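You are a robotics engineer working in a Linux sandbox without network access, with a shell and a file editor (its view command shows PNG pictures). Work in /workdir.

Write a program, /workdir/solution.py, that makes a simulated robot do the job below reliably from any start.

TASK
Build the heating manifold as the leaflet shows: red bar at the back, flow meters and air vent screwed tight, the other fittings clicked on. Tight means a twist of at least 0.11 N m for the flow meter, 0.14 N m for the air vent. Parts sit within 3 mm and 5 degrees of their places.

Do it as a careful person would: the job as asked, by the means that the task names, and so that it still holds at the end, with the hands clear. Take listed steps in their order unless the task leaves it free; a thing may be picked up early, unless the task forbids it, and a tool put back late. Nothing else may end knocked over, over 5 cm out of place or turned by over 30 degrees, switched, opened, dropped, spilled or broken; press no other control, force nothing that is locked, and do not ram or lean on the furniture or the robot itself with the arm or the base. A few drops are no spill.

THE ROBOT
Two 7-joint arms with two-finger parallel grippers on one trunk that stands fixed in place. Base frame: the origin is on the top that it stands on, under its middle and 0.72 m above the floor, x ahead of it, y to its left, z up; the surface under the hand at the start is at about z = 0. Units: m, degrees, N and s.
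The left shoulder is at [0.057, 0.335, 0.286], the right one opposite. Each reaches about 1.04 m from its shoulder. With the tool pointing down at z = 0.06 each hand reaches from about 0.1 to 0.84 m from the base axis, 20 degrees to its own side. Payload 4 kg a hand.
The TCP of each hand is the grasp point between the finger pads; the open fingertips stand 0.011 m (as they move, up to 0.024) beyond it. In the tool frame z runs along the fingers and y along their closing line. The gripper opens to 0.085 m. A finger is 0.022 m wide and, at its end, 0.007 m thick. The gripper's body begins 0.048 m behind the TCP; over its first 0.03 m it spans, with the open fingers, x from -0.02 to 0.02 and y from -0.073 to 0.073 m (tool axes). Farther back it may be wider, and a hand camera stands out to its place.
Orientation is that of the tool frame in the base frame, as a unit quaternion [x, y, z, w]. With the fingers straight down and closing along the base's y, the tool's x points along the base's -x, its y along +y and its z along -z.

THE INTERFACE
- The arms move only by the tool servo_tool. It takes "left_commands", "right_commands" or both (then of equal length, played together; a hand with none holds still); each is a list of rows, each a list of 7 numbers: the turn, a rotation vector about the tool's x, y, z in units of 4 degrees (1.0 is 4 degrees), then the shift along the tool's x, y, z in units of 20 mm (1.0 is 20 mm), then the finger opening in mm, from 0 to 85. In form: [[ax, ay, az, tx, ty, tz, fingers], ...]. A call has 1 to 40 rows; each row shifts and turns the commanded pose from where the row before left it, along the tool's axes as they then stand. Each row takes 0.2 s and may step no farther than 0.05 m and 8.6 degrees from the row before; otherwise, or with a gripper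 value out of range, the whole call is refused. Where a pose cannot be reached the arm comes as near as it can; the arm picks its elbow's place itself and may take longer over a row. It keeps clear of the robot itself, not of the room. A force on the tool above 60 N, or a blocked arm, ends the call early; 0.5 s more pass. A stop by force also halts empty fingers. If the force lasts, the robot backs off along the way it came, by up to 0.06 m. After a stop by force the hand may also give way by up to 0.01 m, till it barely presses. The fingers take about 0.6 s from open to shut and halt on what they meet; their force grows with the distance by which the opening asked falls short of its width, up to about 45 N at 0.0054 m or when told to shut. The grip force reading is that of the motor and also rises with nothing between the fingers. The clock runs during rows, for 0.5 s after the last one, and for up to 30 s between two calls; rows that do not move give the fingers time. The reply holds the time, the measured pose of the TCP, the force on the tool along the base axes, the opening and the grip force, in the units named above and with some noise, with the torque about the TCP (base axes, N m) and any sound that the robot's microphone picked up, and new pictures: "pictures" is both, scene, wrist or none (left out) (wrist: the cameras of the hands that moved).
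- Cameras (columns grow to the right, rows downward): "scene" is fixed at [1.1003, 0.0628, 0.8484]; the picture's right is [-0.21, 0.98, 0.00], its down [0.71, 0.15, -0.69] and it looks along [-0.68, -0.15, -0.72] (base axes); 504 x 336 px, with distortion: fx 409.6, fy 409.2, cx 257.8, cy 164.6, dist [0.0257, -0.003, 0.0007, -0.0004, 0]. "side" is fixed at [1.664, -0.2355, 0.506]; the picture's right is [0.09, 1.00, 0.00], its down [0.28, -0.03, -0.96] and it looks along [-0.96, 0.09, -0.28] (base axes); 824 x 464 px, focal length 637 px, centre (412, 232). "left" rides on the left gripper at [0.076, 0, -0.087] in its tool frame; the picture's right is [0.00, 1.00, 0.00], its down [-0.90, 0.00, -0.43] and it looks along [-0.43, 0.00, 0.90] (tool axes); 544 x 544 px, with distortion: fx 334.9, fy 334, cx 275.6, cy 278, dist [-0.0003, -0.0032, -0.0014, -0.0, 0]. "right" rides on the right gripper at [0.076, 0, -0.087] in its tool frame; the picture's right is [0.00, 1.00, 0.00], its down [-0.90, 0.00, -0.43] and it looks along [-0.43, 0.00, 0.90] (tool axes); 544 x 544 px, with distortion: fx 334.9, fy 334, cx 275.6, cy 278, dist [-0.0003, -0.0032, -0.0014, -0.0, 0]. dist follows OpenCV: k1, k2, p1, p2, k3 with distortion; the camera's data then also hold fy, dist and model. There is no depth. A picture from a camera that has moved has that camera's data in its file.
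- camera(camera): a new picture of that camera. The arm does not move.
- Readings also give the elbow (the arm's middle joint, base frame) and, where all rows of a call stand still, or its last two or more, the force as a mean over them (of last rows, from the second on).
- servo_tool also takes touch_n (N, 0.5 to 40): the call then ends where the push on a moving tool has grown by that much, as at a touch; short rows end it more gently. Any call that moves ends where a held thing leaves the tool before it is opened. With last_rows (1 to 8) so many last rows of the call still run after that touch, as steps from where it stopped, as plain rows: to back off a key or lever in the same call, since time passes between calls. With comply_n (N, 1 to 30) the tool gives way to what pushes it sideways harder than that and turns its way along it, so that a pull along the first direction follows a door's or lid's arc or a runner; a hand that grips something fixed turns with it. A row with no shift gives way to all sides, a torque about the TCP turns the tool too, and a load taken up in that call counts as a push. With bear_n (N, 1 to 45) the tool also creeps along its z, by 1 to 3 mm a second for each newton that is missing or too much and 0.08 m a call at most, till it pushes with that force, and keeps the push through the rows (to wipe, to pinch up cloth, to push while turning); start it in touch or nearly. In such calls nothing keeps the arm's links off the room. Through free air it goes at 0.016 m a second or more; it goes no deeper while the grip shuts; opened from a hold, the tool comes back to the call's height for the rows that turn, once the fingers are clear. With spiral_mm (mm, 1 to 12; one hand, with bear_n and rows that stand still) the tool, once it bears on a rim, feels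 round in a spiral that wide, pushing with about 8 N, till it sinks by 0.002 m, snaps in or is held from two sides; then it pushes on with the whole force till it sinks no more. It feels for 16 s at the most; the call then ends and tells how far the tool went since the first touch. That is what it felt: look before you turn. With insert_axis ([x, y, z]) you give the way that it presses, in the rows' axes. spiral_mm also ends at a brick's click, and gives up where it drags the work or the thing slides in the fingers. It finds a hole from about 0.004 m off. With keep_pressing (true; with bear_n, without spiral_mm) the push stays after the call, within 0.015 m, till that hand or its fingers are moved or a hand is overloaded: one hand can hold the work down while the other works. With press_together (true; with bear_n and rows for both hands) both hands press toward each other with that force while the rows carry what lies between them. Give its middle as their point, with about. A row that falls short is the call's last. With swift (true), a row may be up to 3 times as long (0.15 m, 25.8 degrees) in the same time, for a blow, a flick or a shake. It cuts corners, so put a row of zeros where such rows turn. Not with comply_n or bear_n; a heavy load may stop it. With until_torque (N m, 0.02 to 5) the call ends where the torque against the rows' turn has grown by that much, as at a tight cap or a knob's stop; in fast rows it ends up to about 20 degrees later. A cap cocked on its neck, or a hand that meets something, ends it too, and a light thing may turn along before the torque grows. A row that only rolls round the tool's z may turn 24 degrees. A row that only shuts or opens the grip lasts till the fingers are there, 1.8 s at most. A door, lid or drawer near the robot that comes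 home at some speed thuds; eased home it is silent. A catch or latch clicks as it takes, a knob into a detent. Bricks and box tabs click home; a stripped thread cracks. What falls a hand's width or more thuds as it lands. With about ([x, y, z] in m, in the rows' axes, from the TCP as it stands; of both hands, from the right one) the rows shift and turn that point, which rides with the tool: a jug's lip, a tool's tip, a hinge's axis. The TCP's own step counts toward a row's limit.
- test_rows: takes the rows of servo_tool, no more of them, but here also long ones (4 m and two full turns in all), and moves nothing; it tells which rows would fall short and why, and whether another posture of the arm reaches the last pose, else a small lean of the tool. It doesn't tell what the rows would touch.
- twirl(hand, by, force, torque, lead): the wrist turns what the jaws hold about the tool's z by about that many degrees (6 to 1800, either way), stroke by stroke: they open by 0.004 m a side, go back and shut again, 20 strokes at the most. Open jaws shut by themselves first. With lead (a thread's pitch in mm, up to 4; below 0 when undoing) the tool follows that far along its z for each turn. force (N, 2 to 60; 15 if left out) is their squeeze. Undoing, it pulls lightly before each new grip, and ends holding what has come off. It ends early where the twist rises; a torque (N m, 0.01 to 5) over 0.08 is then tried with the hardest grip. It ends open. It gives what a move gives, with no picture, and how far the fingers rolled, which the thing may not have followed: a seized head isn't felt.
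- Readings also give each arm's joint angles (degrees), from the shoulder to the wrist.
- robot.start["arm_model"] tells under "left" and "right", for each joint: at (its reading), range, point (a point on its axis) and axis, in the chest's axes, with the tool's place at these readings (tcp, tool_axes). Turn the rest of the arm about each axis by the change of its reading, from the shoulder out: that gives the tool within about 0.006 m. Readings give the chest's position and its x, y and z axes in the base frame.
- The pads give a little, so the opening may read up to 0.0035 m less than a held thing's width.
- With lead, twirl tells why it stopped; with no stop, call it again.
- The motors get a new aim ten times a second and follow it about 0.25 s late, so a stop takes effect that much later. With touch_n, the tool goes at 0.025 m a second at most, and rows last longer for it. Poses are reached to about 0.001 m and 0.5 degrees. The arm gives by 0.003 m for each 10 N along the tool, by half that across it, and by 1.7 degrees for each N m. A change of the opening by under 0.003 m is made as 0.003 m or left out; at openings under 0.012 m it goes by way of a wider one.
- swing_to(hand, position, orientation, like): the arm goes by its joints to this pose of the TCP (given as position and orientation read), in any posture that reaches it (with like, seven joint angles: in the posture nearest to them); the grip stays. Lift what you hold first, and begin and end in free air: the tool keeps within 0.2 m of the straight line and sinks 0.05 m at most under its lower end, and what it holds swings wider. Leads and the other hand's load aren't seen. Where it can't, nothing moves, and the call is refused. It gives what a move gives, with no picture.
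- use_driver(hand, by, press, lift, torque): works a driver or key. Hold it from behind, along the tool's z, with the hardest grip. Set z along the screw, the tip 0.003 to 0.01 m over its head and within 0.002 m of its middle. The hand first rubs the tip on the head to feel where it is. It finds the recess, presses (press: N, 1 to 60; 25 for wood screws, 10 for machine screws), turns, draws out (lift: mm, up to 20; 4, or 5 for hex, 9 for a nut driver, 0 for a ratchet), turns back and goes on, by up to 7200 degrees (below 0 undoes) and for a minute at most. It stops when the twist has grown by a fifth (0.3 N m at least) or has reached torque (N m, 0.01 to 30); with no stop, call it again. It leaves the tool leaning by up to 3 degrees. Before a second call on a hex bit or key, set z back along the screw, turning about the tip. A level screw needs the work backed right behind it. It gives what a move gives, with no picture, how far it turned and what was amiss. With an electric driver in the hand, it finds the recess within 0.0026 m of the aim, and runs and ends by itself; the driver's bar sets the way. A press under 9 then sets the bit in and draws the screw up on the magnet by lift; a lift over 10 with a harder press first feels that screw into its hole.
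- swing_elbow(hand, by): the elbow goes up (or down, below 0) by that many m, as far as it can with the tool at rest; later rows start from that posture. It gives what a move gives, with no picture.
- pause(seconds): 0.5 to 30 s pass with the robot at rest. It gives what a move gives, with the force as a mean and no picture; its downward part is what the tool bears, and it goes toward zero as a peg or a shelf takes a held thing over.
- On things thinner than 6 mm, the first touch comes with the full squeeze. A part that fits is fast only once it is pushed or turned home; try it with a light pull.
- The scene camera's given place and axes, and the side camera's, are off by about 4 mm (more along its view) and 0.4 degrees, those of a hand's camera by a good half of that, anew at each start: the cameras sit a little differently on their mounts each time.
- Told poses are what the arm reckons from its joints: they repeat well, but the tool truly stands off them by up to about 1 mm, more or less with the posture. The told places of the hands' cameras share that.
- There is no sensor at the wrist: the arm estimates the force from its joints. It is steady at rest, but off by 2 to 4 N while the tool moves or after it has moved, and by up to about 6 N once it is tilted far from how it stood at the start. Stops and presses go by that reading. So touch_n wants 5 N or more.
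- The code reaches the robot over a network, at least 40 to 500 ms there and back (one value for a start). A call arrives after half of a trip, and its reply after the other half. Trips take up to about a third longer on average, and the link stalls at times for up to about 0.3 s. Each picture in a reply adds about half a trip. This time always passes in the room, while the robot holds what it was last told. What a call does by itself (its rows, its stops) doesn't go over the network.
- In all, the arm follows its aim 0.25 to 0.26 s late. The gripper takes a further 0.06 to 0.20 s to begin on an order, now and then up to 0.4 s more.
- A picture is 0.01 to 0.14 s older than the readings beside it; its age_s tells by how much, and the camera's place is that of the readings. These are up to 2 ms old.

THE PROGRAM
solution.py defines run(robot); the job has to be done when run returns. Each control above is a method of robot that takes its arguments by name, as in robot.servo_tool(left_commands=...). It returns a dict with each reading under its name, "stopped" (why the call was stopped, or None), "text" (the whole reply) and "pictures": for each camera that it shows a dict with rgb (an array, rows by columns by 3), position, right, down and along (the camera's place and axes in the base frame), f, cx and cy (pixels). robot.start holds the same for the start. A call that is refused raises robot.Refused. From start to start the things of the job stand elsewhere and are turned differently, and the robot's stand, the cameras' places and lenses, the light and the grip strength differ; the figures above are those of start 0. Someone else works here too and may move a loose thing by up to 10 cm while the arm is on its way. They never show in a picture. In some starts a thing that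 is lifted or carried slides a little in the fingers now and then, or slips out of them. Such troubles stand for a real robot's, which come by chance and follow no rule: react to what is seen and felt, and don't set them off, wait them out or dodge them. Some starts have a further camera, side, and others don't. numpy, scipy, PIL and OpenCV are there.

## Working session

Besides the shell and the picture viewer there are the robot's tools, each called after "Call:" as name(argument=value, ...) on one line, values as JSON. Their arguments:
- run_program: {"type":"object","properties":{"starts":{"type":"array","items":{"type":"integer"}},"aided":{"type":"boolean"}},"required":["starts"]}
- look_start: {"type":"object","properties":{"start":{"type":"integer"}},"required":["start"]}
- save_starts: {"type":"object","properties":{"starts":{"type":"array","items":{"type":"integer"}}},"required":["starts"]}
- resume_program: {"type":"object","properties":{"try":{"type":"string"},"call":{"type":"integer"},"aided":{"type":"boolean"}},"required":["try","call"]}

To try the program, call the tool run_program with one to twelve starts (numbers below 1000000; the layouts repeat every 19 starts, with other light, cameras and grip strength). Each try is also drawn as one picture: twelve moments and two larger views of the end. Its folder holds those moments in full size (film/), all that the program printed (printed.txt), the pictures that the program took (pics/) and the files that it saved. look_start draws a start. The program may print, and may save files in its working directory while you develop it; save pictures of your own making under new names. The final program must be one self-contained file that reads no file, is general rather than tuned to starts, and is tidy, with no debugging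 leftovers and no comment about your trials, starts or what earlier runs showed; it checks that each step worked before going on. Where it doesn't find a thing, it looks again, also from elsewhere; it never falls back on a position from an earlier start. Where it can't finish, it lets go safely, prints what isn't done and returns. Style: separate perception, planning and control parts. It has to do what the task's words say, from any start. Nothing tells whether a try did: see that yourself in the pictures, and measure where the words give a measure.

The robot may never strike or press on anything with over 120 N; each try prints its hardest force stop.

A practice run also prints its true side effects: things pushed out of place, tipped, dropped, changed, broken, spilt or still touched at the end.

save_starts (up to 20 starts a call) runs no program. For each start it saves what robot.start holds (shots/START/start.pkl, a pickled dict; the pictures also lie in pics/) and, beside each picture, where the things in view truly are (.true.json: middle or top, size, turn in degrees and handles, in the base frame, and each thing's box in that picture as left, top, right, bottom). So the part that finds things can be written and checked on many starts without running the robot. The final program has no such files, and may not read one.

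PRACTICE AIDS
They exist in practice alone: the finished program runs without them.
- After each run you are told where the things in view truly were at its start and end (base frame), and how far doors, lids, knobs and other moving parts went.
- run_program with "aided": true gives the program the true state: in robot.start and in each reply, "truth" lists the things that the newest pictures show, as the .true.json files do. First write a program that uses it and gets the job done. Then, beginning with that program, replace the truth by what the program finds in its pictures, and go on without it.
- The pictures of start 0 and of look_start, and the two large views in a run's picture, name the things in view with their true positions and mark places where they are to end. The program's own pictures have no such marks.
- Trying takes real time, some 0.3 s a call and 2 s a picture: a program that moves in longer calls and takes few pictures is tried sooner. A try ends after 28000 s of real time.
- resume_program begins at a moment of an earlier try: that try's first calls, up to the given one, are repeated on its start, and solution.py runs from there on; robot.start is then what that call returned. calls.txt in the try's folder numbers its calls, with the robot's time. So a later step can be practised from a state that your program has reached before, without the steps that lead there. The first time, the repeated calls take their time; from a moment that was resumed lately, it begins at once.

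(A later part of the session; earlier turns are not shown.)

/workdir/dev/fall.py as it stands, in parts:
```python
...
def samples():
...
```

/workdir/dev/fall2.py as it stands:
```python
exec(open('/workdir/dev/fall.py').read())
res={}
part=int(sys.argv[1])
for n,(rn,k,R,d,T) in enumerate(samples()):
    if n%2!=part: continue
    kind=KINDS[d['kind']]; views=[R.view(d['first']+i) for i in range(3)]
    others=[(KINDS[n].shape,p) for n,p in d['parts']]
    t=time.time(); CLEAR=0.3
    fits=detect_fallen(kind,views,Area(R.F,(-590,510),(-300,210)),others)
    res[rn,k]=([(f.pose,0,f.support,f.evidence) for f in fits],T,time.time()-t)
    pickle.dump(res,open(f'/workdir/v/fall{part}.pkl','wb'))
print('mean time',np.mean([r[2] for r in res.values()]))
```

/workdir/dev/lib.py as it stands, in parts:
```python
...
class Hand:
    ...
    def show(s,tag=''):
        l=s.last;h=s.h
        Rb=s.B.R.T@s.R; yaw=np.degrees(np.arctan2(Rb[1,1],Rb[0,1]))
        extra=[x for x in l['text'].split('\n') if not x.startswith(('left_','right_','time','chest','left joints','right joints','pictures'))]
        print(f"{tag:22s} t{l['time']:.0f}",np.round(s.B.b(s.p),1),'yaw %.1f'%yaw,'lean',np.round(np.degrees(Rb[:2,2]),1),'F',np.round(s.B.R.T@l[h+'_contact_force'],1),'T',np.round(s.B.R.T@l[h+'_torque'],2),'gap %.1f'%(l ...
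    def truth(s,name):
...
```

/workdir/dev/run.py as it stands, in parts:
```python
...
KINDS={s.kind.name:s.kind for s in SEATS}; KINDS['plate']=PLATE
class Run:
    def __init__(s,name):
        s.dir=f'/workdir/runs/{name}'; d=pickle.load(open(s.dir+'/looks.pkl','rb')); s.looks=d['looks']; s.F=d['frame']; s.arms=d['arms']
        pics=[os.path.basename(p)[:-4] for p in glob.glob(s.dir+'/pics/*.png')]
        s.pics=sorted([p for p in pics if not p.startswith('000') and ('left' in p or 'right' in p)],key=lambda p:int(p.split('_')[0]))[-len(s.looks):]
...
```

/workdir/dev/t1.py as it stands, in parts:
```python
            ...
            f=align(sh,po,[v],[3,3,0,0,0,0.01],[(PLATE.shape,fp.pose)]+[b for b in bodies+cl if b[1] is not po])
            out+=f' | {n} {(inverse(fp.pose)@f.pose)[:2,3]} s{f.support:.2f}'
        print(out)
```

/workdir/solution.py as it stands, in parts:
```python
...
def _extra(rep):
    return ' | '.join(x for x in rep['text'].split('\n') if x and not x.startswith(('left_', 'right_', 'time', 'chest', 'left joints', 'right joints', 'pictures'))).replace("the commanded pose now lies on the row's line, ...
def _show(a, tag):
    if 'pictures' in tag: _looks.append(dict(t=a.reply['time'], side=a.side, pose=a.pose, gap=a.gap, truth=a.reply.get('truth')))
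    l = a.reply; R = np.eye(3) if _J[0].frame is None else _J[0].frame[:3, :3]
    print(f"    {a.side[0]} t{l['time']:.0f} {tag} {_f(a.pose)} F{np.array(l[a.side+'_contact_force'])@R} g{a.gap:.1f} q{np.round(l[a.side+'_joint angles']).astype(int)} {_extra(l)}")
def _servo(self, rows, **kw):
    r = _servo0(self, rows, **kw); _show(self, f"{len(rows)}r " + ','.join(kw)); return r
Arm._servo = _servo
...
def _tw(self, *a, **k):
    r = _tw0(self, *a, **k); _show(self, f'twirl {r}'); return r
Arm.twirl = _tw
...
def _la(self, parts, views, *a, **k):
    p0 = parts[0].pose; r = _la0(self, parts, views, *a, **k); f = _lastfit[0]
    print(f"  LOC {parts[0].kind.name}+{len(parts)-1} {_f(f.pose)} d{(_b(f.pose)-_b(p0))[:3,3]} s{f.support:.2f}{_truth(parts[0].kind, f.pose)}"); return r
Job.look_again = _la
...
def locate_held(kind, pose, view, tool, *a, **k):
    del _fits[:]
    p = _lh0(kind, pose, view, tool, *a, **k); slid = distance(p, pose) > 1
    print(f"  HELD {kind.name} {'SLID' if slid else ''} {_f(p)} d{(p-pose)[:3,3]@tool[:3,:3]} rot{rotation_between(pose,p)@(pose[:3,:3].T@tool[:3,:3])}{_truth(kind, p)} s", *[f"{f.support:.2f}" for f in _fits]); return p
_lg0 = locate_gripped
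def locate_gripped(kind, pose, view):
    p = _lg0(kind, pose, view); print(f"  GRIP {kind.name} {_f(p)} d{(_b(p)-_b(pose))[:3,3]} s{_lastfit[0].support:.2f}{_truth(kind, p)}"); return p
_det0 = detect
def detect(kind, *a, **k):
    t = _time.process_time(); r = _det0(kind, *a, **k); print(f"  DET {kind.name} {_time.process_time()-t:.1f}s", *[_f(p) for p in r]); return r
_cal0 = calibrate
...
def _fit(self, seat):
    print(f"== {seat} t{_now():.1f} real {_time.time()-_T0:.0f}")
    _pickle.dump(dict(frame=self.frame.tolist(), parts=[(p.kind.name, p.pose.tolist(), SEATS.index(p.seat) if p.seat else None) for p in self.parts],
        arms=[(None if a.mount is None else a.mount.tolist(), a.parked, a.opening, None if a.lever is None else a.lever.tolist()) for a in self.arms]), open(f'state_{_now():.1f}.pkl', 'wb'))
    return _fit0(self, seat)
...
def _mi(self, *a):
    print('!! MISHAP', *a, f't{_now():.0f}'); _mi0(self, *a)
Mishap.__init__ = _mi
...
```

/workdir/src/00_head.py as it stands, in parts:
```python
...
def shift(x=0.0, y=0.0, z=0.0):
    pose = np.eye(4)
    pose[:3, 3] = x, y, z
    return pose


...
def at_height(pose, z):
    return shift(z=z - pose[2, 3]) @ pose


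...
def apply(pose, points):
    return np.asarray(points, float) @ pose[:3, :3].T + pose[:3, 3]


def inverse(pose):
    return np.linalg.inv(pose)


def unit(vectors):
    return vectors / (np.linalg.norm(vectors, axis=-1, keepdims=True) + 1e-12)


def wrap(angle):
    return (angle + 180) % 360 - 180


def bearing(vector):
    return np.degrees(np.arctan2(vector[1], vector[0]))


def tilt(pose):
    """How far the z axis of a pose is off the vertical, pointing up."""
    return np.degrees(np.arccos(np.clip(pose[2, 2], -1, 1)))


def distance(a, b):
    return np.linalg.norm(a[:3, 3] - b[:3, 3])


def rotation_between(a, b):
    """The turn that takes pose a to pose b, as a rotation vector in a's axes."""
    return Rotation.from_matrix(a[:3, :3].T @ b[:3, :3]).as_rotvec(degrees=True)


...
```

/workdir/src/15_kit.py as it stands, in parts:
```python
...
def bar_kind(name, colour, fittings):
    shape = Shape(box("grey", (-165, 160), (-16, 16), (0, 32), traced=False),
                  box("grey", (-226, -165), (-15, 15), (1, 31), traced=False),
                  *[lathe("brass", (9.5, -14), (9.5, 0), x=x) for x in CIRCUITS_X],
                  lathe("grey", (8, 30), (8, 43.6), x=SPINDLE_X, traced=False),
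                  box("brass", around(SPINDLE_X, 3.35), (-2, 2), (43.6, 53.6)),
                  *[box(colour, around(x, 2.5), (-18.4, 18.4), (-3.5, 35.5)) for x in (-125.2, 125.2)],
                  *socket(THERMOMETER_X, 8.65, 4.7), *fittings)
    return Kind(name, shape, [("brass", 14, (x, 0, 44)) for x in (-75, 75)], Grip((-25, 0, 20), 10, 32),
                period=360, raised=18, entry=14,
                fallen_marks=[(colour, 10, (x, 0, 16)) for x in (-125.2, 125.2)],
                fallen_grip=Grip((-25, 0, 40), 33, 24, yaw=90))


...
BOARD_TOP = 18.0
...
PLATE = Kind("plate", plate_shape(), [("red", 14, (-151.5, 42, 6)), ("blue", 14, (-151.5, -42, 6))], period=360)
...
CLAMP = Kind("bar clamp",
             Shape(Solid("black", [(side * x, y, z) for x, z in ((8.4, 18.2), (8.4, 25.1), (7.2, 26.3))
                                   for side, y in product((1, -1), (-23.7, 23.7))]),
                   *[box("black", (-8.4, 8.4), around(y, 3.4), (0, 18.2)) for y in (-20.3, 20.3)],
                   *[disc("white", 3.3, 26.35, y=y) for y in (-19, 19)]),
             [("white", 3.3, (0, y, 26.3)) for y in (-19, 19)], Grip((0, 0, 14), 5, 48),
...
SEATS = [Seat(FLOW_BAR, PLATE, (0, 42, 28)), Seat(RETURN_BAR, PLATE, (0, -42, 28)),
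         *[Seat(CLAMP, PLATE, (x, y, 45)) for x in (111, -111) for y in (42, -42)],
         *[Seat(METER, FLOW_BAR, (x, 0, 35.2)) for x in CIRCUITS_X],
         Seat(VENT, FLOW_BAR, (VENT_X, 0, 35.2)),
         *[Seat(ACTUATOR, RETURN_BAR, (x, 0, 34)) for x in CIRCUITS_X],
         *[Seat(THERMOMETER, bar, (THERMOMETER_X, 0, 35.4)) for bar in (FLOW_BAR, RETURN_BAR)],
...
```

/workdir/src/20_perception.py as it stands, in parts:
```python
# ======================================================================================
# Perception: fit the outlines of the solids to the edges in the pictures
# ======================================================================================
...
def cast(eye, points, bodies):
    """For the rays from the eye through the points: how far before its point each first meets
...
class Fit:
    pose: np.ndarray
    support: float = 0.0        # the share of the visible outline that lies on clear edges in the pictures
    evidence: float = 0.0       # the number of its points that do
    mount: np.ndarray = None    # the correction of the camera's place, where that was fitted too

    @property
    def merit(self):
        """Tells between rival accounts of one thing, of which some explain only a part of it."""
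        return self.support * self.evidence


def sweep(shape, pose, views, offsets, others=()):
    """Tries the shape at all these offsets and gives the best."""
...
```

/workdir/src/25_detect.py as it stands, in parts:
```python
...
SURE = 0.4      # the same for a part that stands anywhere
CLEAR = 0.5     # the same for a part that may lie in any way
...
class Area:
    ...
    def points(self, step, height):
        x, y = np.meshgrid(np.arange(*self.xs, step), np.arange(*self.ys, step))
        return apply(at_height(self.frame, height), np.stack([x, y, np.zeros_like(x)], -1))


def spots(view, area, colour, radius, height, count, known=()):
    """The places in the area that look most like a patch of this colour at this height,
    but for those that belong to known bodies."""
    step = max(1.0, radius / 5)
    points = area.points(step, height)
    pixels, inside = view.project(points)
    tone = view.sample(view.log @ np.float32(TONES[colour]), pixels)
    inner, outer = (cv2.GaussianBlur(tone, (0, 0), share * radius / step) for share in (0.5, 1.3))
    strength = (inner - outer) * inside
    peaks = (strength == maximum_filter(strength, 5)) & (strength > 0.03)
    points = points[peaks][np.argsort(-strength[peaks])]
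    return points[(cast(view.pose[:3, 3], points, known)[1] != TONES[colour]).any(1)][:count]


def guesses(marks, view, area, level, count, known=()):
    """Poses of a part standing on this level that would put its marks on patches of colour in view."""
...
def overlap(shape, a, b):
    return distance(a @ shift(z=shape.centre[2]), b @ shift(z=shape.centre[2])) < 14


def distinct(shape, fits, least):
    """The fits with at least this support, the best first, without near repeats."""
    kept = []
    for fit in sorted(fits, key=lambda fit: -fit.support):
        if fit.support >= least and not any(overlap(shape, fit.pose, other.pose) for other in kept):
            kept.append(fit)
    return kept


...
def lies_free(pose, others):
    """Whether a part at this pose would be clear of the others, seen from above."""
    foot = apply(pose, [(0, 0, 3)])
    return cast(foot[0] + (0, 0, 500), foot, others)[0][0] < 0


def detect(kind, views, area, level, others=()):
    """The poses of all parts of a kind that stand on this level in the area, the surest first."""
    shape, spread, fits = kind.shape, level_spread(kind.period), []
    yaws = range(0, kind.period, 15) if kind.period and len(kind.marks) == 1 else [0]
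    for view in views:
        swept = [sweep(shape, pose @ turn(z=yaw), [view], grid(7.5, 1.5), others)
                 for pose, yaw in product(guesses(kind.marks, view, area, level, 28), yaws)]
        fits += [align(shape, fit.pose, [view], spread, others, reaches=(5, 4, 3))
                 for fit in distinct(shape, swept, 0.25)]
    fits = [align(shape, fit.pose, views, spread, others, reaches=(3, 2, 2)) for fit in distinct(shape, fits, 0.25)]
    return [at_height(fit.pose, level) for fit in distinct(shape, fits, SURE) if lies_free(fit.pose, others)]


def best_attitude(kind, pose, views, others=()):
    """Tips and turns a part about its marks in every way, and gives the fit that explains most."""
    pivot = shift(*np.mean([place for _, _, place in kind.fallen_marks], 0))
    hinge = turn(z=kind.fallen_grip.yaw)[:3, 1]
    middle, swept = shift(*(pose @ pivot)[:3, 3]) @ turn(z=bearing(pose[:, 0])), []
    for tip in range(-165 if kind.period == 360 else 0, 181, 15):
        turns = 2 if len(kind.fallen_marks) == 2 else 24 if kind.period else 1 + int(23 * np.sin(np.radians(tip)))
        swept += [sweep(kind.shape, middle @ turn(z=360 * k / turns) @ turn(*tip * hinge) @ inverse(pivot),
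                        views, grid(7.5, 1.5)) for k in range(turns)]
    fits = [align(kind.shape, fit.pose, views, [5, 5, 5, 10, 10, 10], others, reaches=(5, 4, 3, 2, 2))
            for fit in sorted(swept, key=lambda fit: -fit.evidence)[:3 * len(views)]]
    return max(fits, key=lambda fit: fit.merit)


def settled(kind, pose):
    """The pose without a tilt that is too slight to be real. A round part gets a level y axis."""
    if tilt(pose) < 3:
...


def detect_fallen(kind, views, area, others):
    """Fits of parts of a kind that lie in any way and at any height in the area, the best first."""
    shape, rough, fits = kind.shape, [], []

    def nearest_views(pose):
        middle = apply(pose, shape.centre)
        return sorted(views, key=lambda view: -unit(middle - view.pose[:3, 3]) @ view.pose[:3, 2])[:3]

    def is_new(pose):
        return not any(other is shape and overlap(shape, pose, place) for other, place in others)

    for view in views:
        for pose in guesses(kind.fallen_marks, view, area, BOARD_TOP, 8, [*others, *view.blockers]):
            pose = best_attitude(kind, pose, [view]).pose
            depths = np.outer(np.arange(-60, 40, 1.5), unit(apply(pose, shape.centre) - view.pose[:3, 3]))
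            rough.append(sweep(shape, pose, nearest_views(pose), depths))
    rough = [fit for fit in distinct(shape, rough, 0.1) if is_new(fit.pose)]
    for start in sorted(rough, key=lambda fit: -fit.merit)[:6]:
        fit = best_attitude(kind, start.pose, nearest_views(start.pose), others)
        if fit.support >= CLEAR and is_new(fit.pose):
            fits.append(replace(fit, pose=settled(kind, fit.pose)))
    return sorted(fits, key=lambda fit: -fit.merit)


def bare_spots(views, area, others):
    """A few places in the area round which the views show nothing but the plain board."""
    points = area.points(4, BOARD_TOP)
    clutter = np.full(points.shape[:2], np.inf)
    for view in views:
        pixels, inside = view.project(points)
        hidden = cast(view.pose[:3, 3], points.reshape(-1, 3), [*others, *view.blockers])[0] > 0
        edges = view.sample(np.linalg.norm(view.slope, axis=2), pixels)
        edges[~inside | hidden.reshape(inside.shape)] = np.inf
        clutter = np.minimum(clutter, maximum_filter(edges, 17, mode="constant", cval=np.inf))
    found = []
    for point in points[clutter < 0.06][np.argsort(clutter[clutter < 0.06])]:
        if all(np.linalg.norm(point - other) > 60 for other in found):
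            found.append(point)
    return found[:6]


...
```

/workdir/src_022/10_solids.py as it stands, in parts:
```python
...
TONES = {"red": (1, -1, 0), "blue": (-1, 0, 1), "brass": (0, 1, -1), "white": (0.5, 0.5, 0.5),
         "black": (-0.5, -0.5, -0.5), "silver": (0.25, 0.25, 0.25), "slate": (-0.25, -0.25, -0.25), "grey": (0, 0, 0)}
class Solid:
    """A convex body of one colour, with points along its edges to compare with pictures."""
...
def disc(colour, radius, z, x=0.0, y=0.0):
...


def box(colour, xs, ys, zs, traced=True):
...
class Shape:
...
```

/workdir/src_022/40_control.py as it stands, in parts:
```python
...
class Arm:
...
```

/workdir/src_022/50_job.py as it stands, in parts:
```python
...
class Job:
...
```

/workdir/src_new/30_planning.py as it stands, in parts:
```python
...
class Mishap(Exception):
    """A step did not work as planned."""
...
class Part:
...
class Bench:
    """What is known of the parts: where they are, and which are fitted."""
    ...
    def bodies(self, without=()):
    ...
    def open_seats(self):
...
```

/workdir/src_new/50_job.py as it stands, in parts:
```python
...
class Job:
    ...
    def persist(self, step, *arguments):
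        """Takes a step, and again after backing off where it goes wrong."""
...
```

View /workdir/v/a.png

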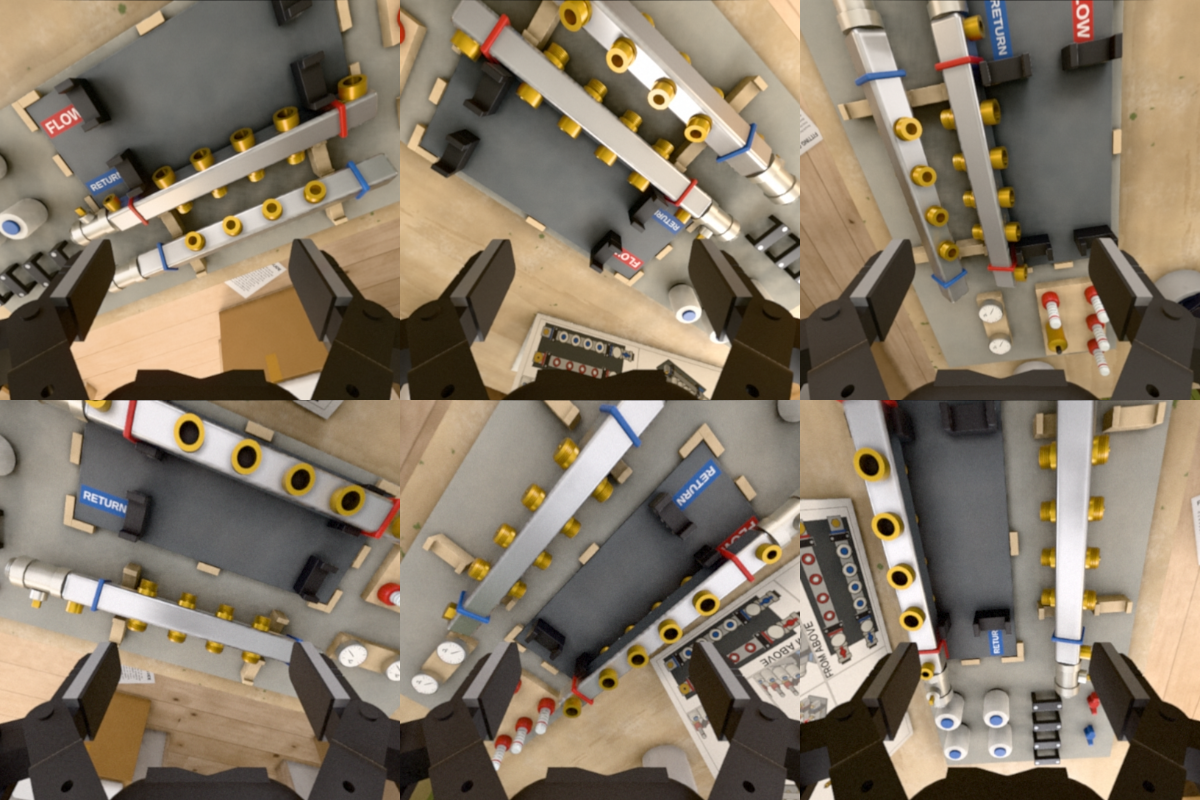

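```bash
cd /workdir && python - <<'E'
p='src/15_kit.py'; s=open(p).read()
s=s.replace('(9.5, -14), (9.5, 0)','(10, -14), (10, 0)'); open(p,'w').write(s)
p='src/25_detect.py'; s=open(p).read()
s=s.replace("but for those that belong to known bodies.","but for those that lie in or behind known bodies.")
s=s.replace("return points[(cast(view.pose[:3, 3], points, known)[1] != TONES[colour]).any(1)][:count]","return points[cast(view.pose[:3, 3], points, known)[0] < 0][:count]")
s=s.replace('''def distinct(shape''','''def is_new(shape, pose, others):
    return not any(other is shape and overlap(shape, pose, place) for other, place in others)


def distinct(shape''')
s=s.replace('''def detect(kind, views''','''def best_placed(views, shape, pose):
    """The three views that look most squarely at a shape."""
    middle = apply(pose, shape.centre)
    return sorted(views, key=lambda view: -unit(middle - view.pose[:3, 3]) @ view.pose[:3, 2])[:3]


def detect(kind, views''')
s=s.replace('"""The poses of all parts of a kind that stand on this level in the area, the surest first."""','"""Fits of all parts of a kind that stand on this level in the area, the surest first."""')
s=s.replace('''    fits = [align(shape, fit.pose, views, spread, others, reaches=(3, 2, 2)) for fit in distinct(shape, fits, 0.25)]
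    return [at_height(fit.pose, level) for fit in distinct(shape, fits, SURE) if lies_free(fit.pose, others)]
''','''    fits = [align(shape, fit.pose, best_placed(views, shape, fit.pose), spread, others, reaches=(3, 2, 2))
            for fit in distinct(shape, fits, 0.25)]
    return [replace(fit, pose=at_height(fit.pose, level))
            for fit in distinct(shape, fits, SURE) if lies_free(fit.pose, others)]
''')
a=s.index('def detect_fallen'); b=s.index('def bare_spots')
s=s[:a]+'''def detect_fallen(kind, views, area, others):
    """Fits of parts of a kind that lie in any way in the area, on the board or on top of other things."""
    shape, rough = kind.shape, []
    for view, level in product(views, (BOARD_TOP, BOARD_TOP + 55)):
        for pose in guesses(kind.fallen_marks, view, area, level, 6, [*others, *view.blockers]):
            pose = best_attitude(kind, pose, [view]).pose
            depths = np.outer(np.arange(-45, 45, 1.5), unit(apply(pose, shape.centre) - view.pose[:3, 3]))
            rough.append(sweep(shape, pose, best_placed(views, shape, pose), depths))
    rough = sorted((fit for fit in distinct(shape, rough, 0.1) if is_new(shape, fit.pose, others)), key=merit)
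    fits = [best_attitude(kind, fit.pose, best_placed(views, shape, fit.pose), others) for fit in rough[-6:]]
    return [replace(fit, pose=settled(kind, fit.pose)) for fit in fits if fit.support >= CLEAR and fit.evidence > 100]


def detect_astray(kind, views, area, others):
    """Fits of parts of a kind, standing or fallen, the best first. In doubt, a part is taken to stand."""
    standing = [replace(fit, evidence=1.3 * fit.evidence)
                for fit in detect(kind, views, area, BOARD_TOP + kind.raised, others)]
    return sorted(standing + detect_fallen(kind, views, area, others), key=merit, reverse=True)


'''+s[b:]
s=s.replace("key=lambda fit: fit.merit","key=merit")
open(p,'w').write(s)
p='src/20_perception.py'; s=open(p).read()
s=s.replace('''
    @property
    def merit(self):
        """Tells between rival accounts of one thing, of which some explain only a part of it."""
        return self.support * self.evidence
''','''

def merit(fit):
    """Tells between rival accounts of one thing, of which some explain only a part of it."""
    return fit.support * fit.evidence
''')
open(p,'w').write(s)
E
cp src_new/*.py src/; rm -r src_new
sed -i 's/^    fits=detect_fallen.*/    c=apply(inverse(R.F),d["spot"]); h=300 if kind.fastening=="rest" else 200\n    fits=[f for f in detect_astray(kind,views,Area(R.F,around(c[0],h),around(c[1],h)),others)]/; s/; CLEAR=0.3//' dev/fall2.py
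cat > dev/debug.py <<'E'


# ---------------- dev instrumentation ----------------
import time as _time, traceback as _tb, pickle as _pickle
np.set_printoptions(precision=1, suppress=True, linewidth=200)
_J = [None]; _looks = []
_print0 = print
def print(*a):
    with open('log.txt', 'a') as f: _print0(*a, file=f)
def _F():
    j = _J[0]
    return np.eye(4) if j is None or j.bench is None else j.bench.frame
def _b(p): return inverse(_F()) @ p
def _f(p):
    q = _b(p); s = 1 if q[2, 2] > 0 else -1
    return f"({q[0,3]:.1f},{q[1,3]:.1f},{q[2,3]:.1f}|{wrap(bearing(q[:,1])-90):.1f}|{np.degrees(np.arcsin(q[0,2]))*s:.1f},{np.degrees(np.arcsin(q[1,2]))*s:.1f})"
def _now():
    j = _J[0]
    return max(a.reply['time'] for a in j.arms) if j else 0
_KINDS = {s.kind.name: s.kind for s in SEATS}; _KINDS['plate'] = PLATE
def _truth(kind, pose):
    j = _J[0]; rep = max((a.reply for a in j.arms), key=lambda r: r['time'])
    t = rep.get('truth')
    if not t: return ''
    t = [x for x in t if x['name'] == kind.name]
    if not t: return ''
    c = apply(pose, (-32.2, 0, 20) if 'bar' in kind.name and kind is not CLAMP else (0, 0, kind.shape.height / 2))
    x = min(t, key=lambda x: np.linalg.norm(1000 * np.array(x['centre']) - c))
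    return f" err{(c - 1000*np.array(x['centre'])) @ _F()[:3,:3]} tilt {tilt(pose):.0f}/{x['tilt']}"
_servo0 = Arm._servo
def _extra(rep):
    return ' | '.join(x for x in rep['text'].split('\n') if x and not x.startswith(('left_', 'right_', 'time', 'chest', 'left joints', 'right joints', 'pictures'))).replace("the commanded pose now lies on the row's line, as far along as the tool got", '').replace('the force on the tool changed by as much as was asked', 'TOUCH')
def _show(a, tag):
    if 'pictures' in tag: _looks.append(dict(t=a.reply['time'], side=a.side, pose=a.pose, gap=a.gap, truth=a.reply.get('truth')))
    l = a.reply; R = _F()[:3, :3]
    print(f"    {a.side[0]} t{l['time']:.0f} {tag} {_f(a.pose)} F{np.array(l[a.side+'_contact_force'])@R} g{a.gap:.1f} q{np.round(l[a.side+'_joint angles']).astype(int)} {_extra(l)}")
def _servo(self, rows, **kw):
    r = _servo0(self, rows, **kw); _show(self, f"{len(rows)}r " + ','.join(kw)); return r
Arm._servo = _servo
_tw0 = Arm.twirl
def _tw(self, *a, **k):
    r = _tw0(self, *a, **k); _show(self, f'twirl {r}'); return r
Arm.twirl = _tw
_cv0 = Arm.can_visit
def _cv(self, stops):
    r = _cv0(self, stops)
    if not r: print('  CANNOT', self.side, len(stops), _f(stops[-1]))
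    return r
Arm.can_visit = _cv
_align0 = align
_lastfit = [None]; _fits = []
def align(*a, **k):
    f = _align0(*a, **k); _lastfit[0] = f; _fits.append(f); del _fits[:-5]; return f
_la0 = Bench.look_again
def _la(self, parts, views, *a, **k):
    p0 = parts[0].pose; r = _la0(self, parts, views, *a, **k); f = _lastfit[0]
    print(f"  LOC {parts[0].kind.name}+{len(parts)-1} {_f(f.pose)} d{(_b(f.pose)-_b(p0))[:3,3]} s{f.support:.2f}{_truth(parts[0].kind, f.pose)}"); return r
Bench.look_again = _la
_lh0 = locate_held
def locate_held(shape, pose, grip, view, tool):
    del _fits[:]; kind = next(k for k in _KINDS.values() if k.shape is shape)
    p = _lh0(shape, pose, grip, view, tool); slid = distance(p, pose) > 1
    print(f"  HELD {kind.name} {'SLID' if slid else ''} {_f(p)} d{(p-pose)[:3,3]@tool[:3,:3]} rot{rotation_between(pose,p)@(pose[:3,:3].T@tool[:3,:3])}{_truth(kind, p)} s", *[f"{f.support:.2f}" for f in _fits]); return p
_lg0 = locate_gripped
def locate_gripped(kind, pose, view):
    p = _lg0(kind, pose, view); print(f"  GRIP {kind.name} {_f(p)} d{(_b(p)-_b(pose))[:3,3]} s{_lastfit[0].support:.2f}{_truth(kind, p)}"); return p
_det0 = detect
def detect(kind, *a, **k):
    t = _time.process_time(); r = _det0(kind, *a, **k); print(f"  DET {kind.name} {_time.process_time()-t:.1f}s", *[_f(p.pose) + f"{p.support:.2f}" for p in r]); return r
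_da0 = detect_astray
def detect_astray(kind, *a, **k):
    t = _time.process_time(); r = _da0(kind, *a, **k); print(f"  ASTRAY {kind.name} {_time.process_time()-t:.1f}s", *[_f(p.pose) + f"{p.support:.2f}/{p.evidence:.0f} t{tilt(p.pose):.0f}{_truth(kind, p.pose)}" for p in r[:3]]); return r
_bs0 = bare_spots
def bare_spots(*a):
    r = _bs0(*a); print('  BARE', *[apply(inverse(_F()), p)[:2].round() for p in r]); return r
_cal0 = calibrate
def calibrate(*a, **k):
    r = _cal0(*a, **k); m = _lastfit[0].mount; print('  CAL', np.round(m[:3, 3], 2).tolist(), np.round(rotation_between(np.eye(4), m), 2).tolist(), _f(r[1]), f"s{_lastfit[0].support:.2f}"); return r
_fit0 = Job.fit
def _fit(self, seat):
    print(f"== {seat} t{_now():.1f} real {_time.time()-_T0:.0f}")
    b = self.bench
    if not self.held: _pickle.dump(dict(frame=b.frame.tolist(), lost=b.lost_at.tolist(), parts=[(p.kind.name, p.pose.tolist(), SEATS.index(p.seat) if p.seat else None) for p in b.parts],
        arms=[(None if a.mount is None else a.mount.tolist(), a.parked, a.opening, None if a.lever is None else a.lever.tolist()) for a in self.arms]), open(f'state_{_now():.1f}.pkl', 'wb'))
    return _fit0(self, seat)
Job.fit = _fit
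_ch0 = Job.choose
def _ch(self, *a):
    t = _time.process_time(); p = _ch0(self, *a); print(f"  PLAN {p.arm.side} part{_f(p.part.pose)} tool{_f(p.part.pose @ p.grasp)} aim{_f(p.aim)} cost {p.cost:.0f} {_time.process_time()-t:.1f}s"); return p
Job.choose = _ch
_mi0 = Mishap.__init__
def _mi(self, *a):
    print('!! MISHAP', *a, f't{_now():.0f}'); _mi0(self, *a)
Mishap.__init__ = _mi
_ji0 = Job.__init__
def _ji(self, robot):
    _ji0(self, robot); _J[0] = self
Job.__init__ = _ji
_run0 = run
_T0 = _time.time()
_STATE = None
def _assemble(self):
    for seat in self.bench.open_seats(): self.persist(self.fit, seat)
def _restore(self):
    b = self.bench = Bench(np.array(_STATE['frame']))
    b.parts = [Part(_KINDS[n], np.array(p), None if i is None else SEATS[i]) for n, p, i in _STATE['parts']]; b.plate = b.parts[0]
    b.lost_at = np.array(_STATE.get('lost', _STATE['frame']))
    for a, (m, parked, opening, lever) in zip(self.arms, _STATE['arms']):
        a.mount = None if m is None else np.array(m); a.parked = parked; a.opening = opening; a.lever = None if lever is None else np.array(lever)
def _build(self):
    if _STATE: _restore(self)
    else: self.persist(self.find_plate); self.persist(self.survey)
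    _assemble(self)
Job.build = _build
def run(robot):
    try: _run0(robot)
    except Exception: print(_tb.format_exc())
    j = _J[0]
    _pickle.dump(dict(looks=_looks, frame=_F(), arms={a.side: (a.lever, a.mount) for a in j.arms}), open('looks.pkl', 'wb'))
    _print0(f"END t{_now():.0f} real {_time.time()-_T0:.0f} cpu {_time.process_time():.0f} open {len(j.bench.open_seats())}")
E
sh build.sh; export OMP_NUM_THREADS=1 OPENBLAS_NUM_THREADS=1; (python dev/fall2.py 0 & python dev/fall2.py 1; wait) > v/fall.out 2>&1; tail -5 v/fall.out; python dev/fall3.py
```

```text
1655 solution.py
Still running in the background as job /tmp/bash_jobs.1000/a383158a375d (pid 6782).
```

```bash
cat /tmp/bash_jobs.1000/a383158a375d/stdout /tmp/bash_jobs.1000/a383158a375d/stderr; cd /workdir; wc -l src/*
```

```text
1655 solution.py
mean time 30.985423777554487
mean time 30.757866093986912
('air vent', 'false') 4 16,8,0:0.00,0.67/236t0z20 0,8,0:0.00,0.64/227t0z20 2,7,0:0.00,0.62/170t0z32 4,7,0:0.00,0.60/159t88z31
('bar clamp', 'false') 8 0,0,0:0.00,0.61/256t9z23(t0d2) 2,1,1:0.00,0.54/141t6z16 16,2,4:0.00,0.53/102t33z9 4,0,0:0.00,0.52/124t0z22 16,1,2:0.00,0.51/107t179z19 0,3,2:0.00,0.50/133t49z16(t0d11) 16,2,3:0.00,0.48/184t0z18 0,2,2:0.00,0.41/25t0z18
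('bar clamp', 'missed') 3 4,2:t90z27 4,0:t90z48 0,0:t0z37
('bar clamp', 'true') 26 0.73/457 0.78/248 0.81/516 0.81/514 0.82/495 0.82/526 0.82/522 0.84/508 0.85/527 0.87/226 0.87/545 0.88/551
('blue valve handle', 'false') 3 16,16,0:0.00,0.85/177t12z42 4,15,0:0.00,0.78/204t0z18 2,15,0:0.00,0.76/169t88z18
('dial thermometer', 'false') 5 0,13,0:0.00,0.72/248t38z32 0,14,0:0.00,0.70/255t37z32 4,13,0:0.00,0.63/223t0z40 2,12,0:0.00,0.57/267t0z20 4,12,0:0.00,0.56/192t21z22
('dial thermometer', 'true') 4 0.56/264 0.58/273 0.59/278 0.65/202
('flow bar', 'true') 5 0.61/735 0.64/950 0.67/946 0.71/970 0.74/1034
('flow meter', 'missed') 2 4,5:t0z104 2,5:t100z37
('flow meter', 'true') 31 0.70/185 0.70/258 0.74/186 0.75/123 0.79/242 0.80/316 0.80/205 0.80/188 0.81/299 0.81/234 0.84/222 0.84/257
('red valve handle', 'false') 1 16,15,1:0.00,0.40/17t0z18
('red valve handle', 'true') 4 0.71/153 0.74/167 0.82/227 0.82/168
('return bar', 'missed') 3 5,1:t90z-701 16,0:t68z60 0,1:t135z53
('return bar', 'true') 2 0.78/713 0.79/751
('valve actuator', 'true') 39 0.78/143 0.78/218 0.81/222 0.81/201 0.81/185 0.81/401 0.82/242 0.82/192 0.83/276 0.83/198 0.84/211 0.85/218
   79 src/00_head.py
   71 src/10_solids.py
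  146 src/15_kit.py
  165 src/20_perception.py
  193 src/25_detect.py
  274 src/30_planning.py
  155 src/40_control.py
  452 src/50_job.py
 1535 total
```

```bash
cd /workdir && cat > dev/fall7.py <<'E'
exec(open('/workdir/dev/fall.py').read())
def clamp(hx=8.4,hy=23.7,inner=16.9,under=18.2,top=26.3,ch=1.2,foot=0):
    return Shape(Solid("black", [(side * x, y, z) for x, z in ((hx, under), (hx, top-ch), (hx-ch, top)) for side, y in product((1, -1), (-hy, hy))]),
                   *[box("black", (-hx, hx), (s*inner,s*hy), (foot, under)) for s in (-1,1)], *[disc("white", 3.3, top+.05, y=y) for y in (-19, 19)])
S=[]
for rn,k,R,d,T in samples():
    if (rn[9:],k) in [('4',2),('2',1),('0',1),('16',1),('2',0)] and rn.startswith('021'):
        views=[R.view(d['first']+i) for i in range(3)]; others=[(KINDS[n].shape,p) for n,p in d['parts']]
        c,t=min(T,key=lambda x:np.linalg.norm((x[0]-d['spot'])[:2])-x[1])
        best=max((best_attitude(CLAMP,shift(*c+(0,0,dz-18)),views,others) for dz in (-3,0,3)),key=merit)
        print(rn,k,t,round(tilt(best.pose)),round(best.support,2),round(best.evidence),apply(best.pose,(0,0,13))-c); S.append((best.pose,views,others,t))
def score(P):
    sh=clamp(**P); return [align(sh,p,v,[5,5,5,10,10,10],o,reaches=(3,2,2)).support for p,v,o,t in S]
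P=dict(hx=8.4,hy=23.7,inner=16.9,under=18.2,top=26.3,ch=1.2,foot=0); W=np.array([3 if t else 1 for *_,t in S])
best=score(P); print(np.round(best,2))
for it in range(3):
    for key in P:
        for dlt in (0.4,-0.4):
            while True:
                Q=dict(P); Q[key]=round(P[key]+dlt,2)
                if Q['ch']<0.1: break
                s=score(Q)
                if np.dot(s,W)>np.dot(best,W)+0.005: P,best=Q,s
                else: break
    print(P,np.round(best,2))
E
python dev/fall7.py
```

```text
021_start0 1 0 0 0.95 483 [-1.15  0.16 -0.87]
021_start4 2 90 111 0.51 166 [-1.49  1.69  5.14]
021_start2 0 0 0 0.91 458 [-0.09 -0.3  -0.17]
021_start2 1 151 151 0.78 249 [ 0.6  -0.26 -1.03]
021_start16 1 0 0 0.84 398 [ 0.78  0.14 -0.18]
[0.95 0.51 0.92 0.78 0.83]
{'hx': 8.4, 'hy': 23.7, 'inner': 16.5, 'under': 19.4, 'top': 26.3, 'ch': 1.2, 'foot': 0.8} [0.95 0.54 0.92 0.8  0.87]
{'hx': 8.4, 'hy': 23.7, 'inner': 16.5, 'under': 19.4, 'top': 26.3, 'ch': 1.2, 'foot': 0.8} [0.95 0.54 0.92 0.8  0.87]
{'hx': 8.4, 'hy': 23.7, 'inner': 16.5, 'under': 19.4, 'top': 26.3, 'ch': 1.2, 'foot': 0.8} [0.95 0.54 0.92 0.8  0.87]
```

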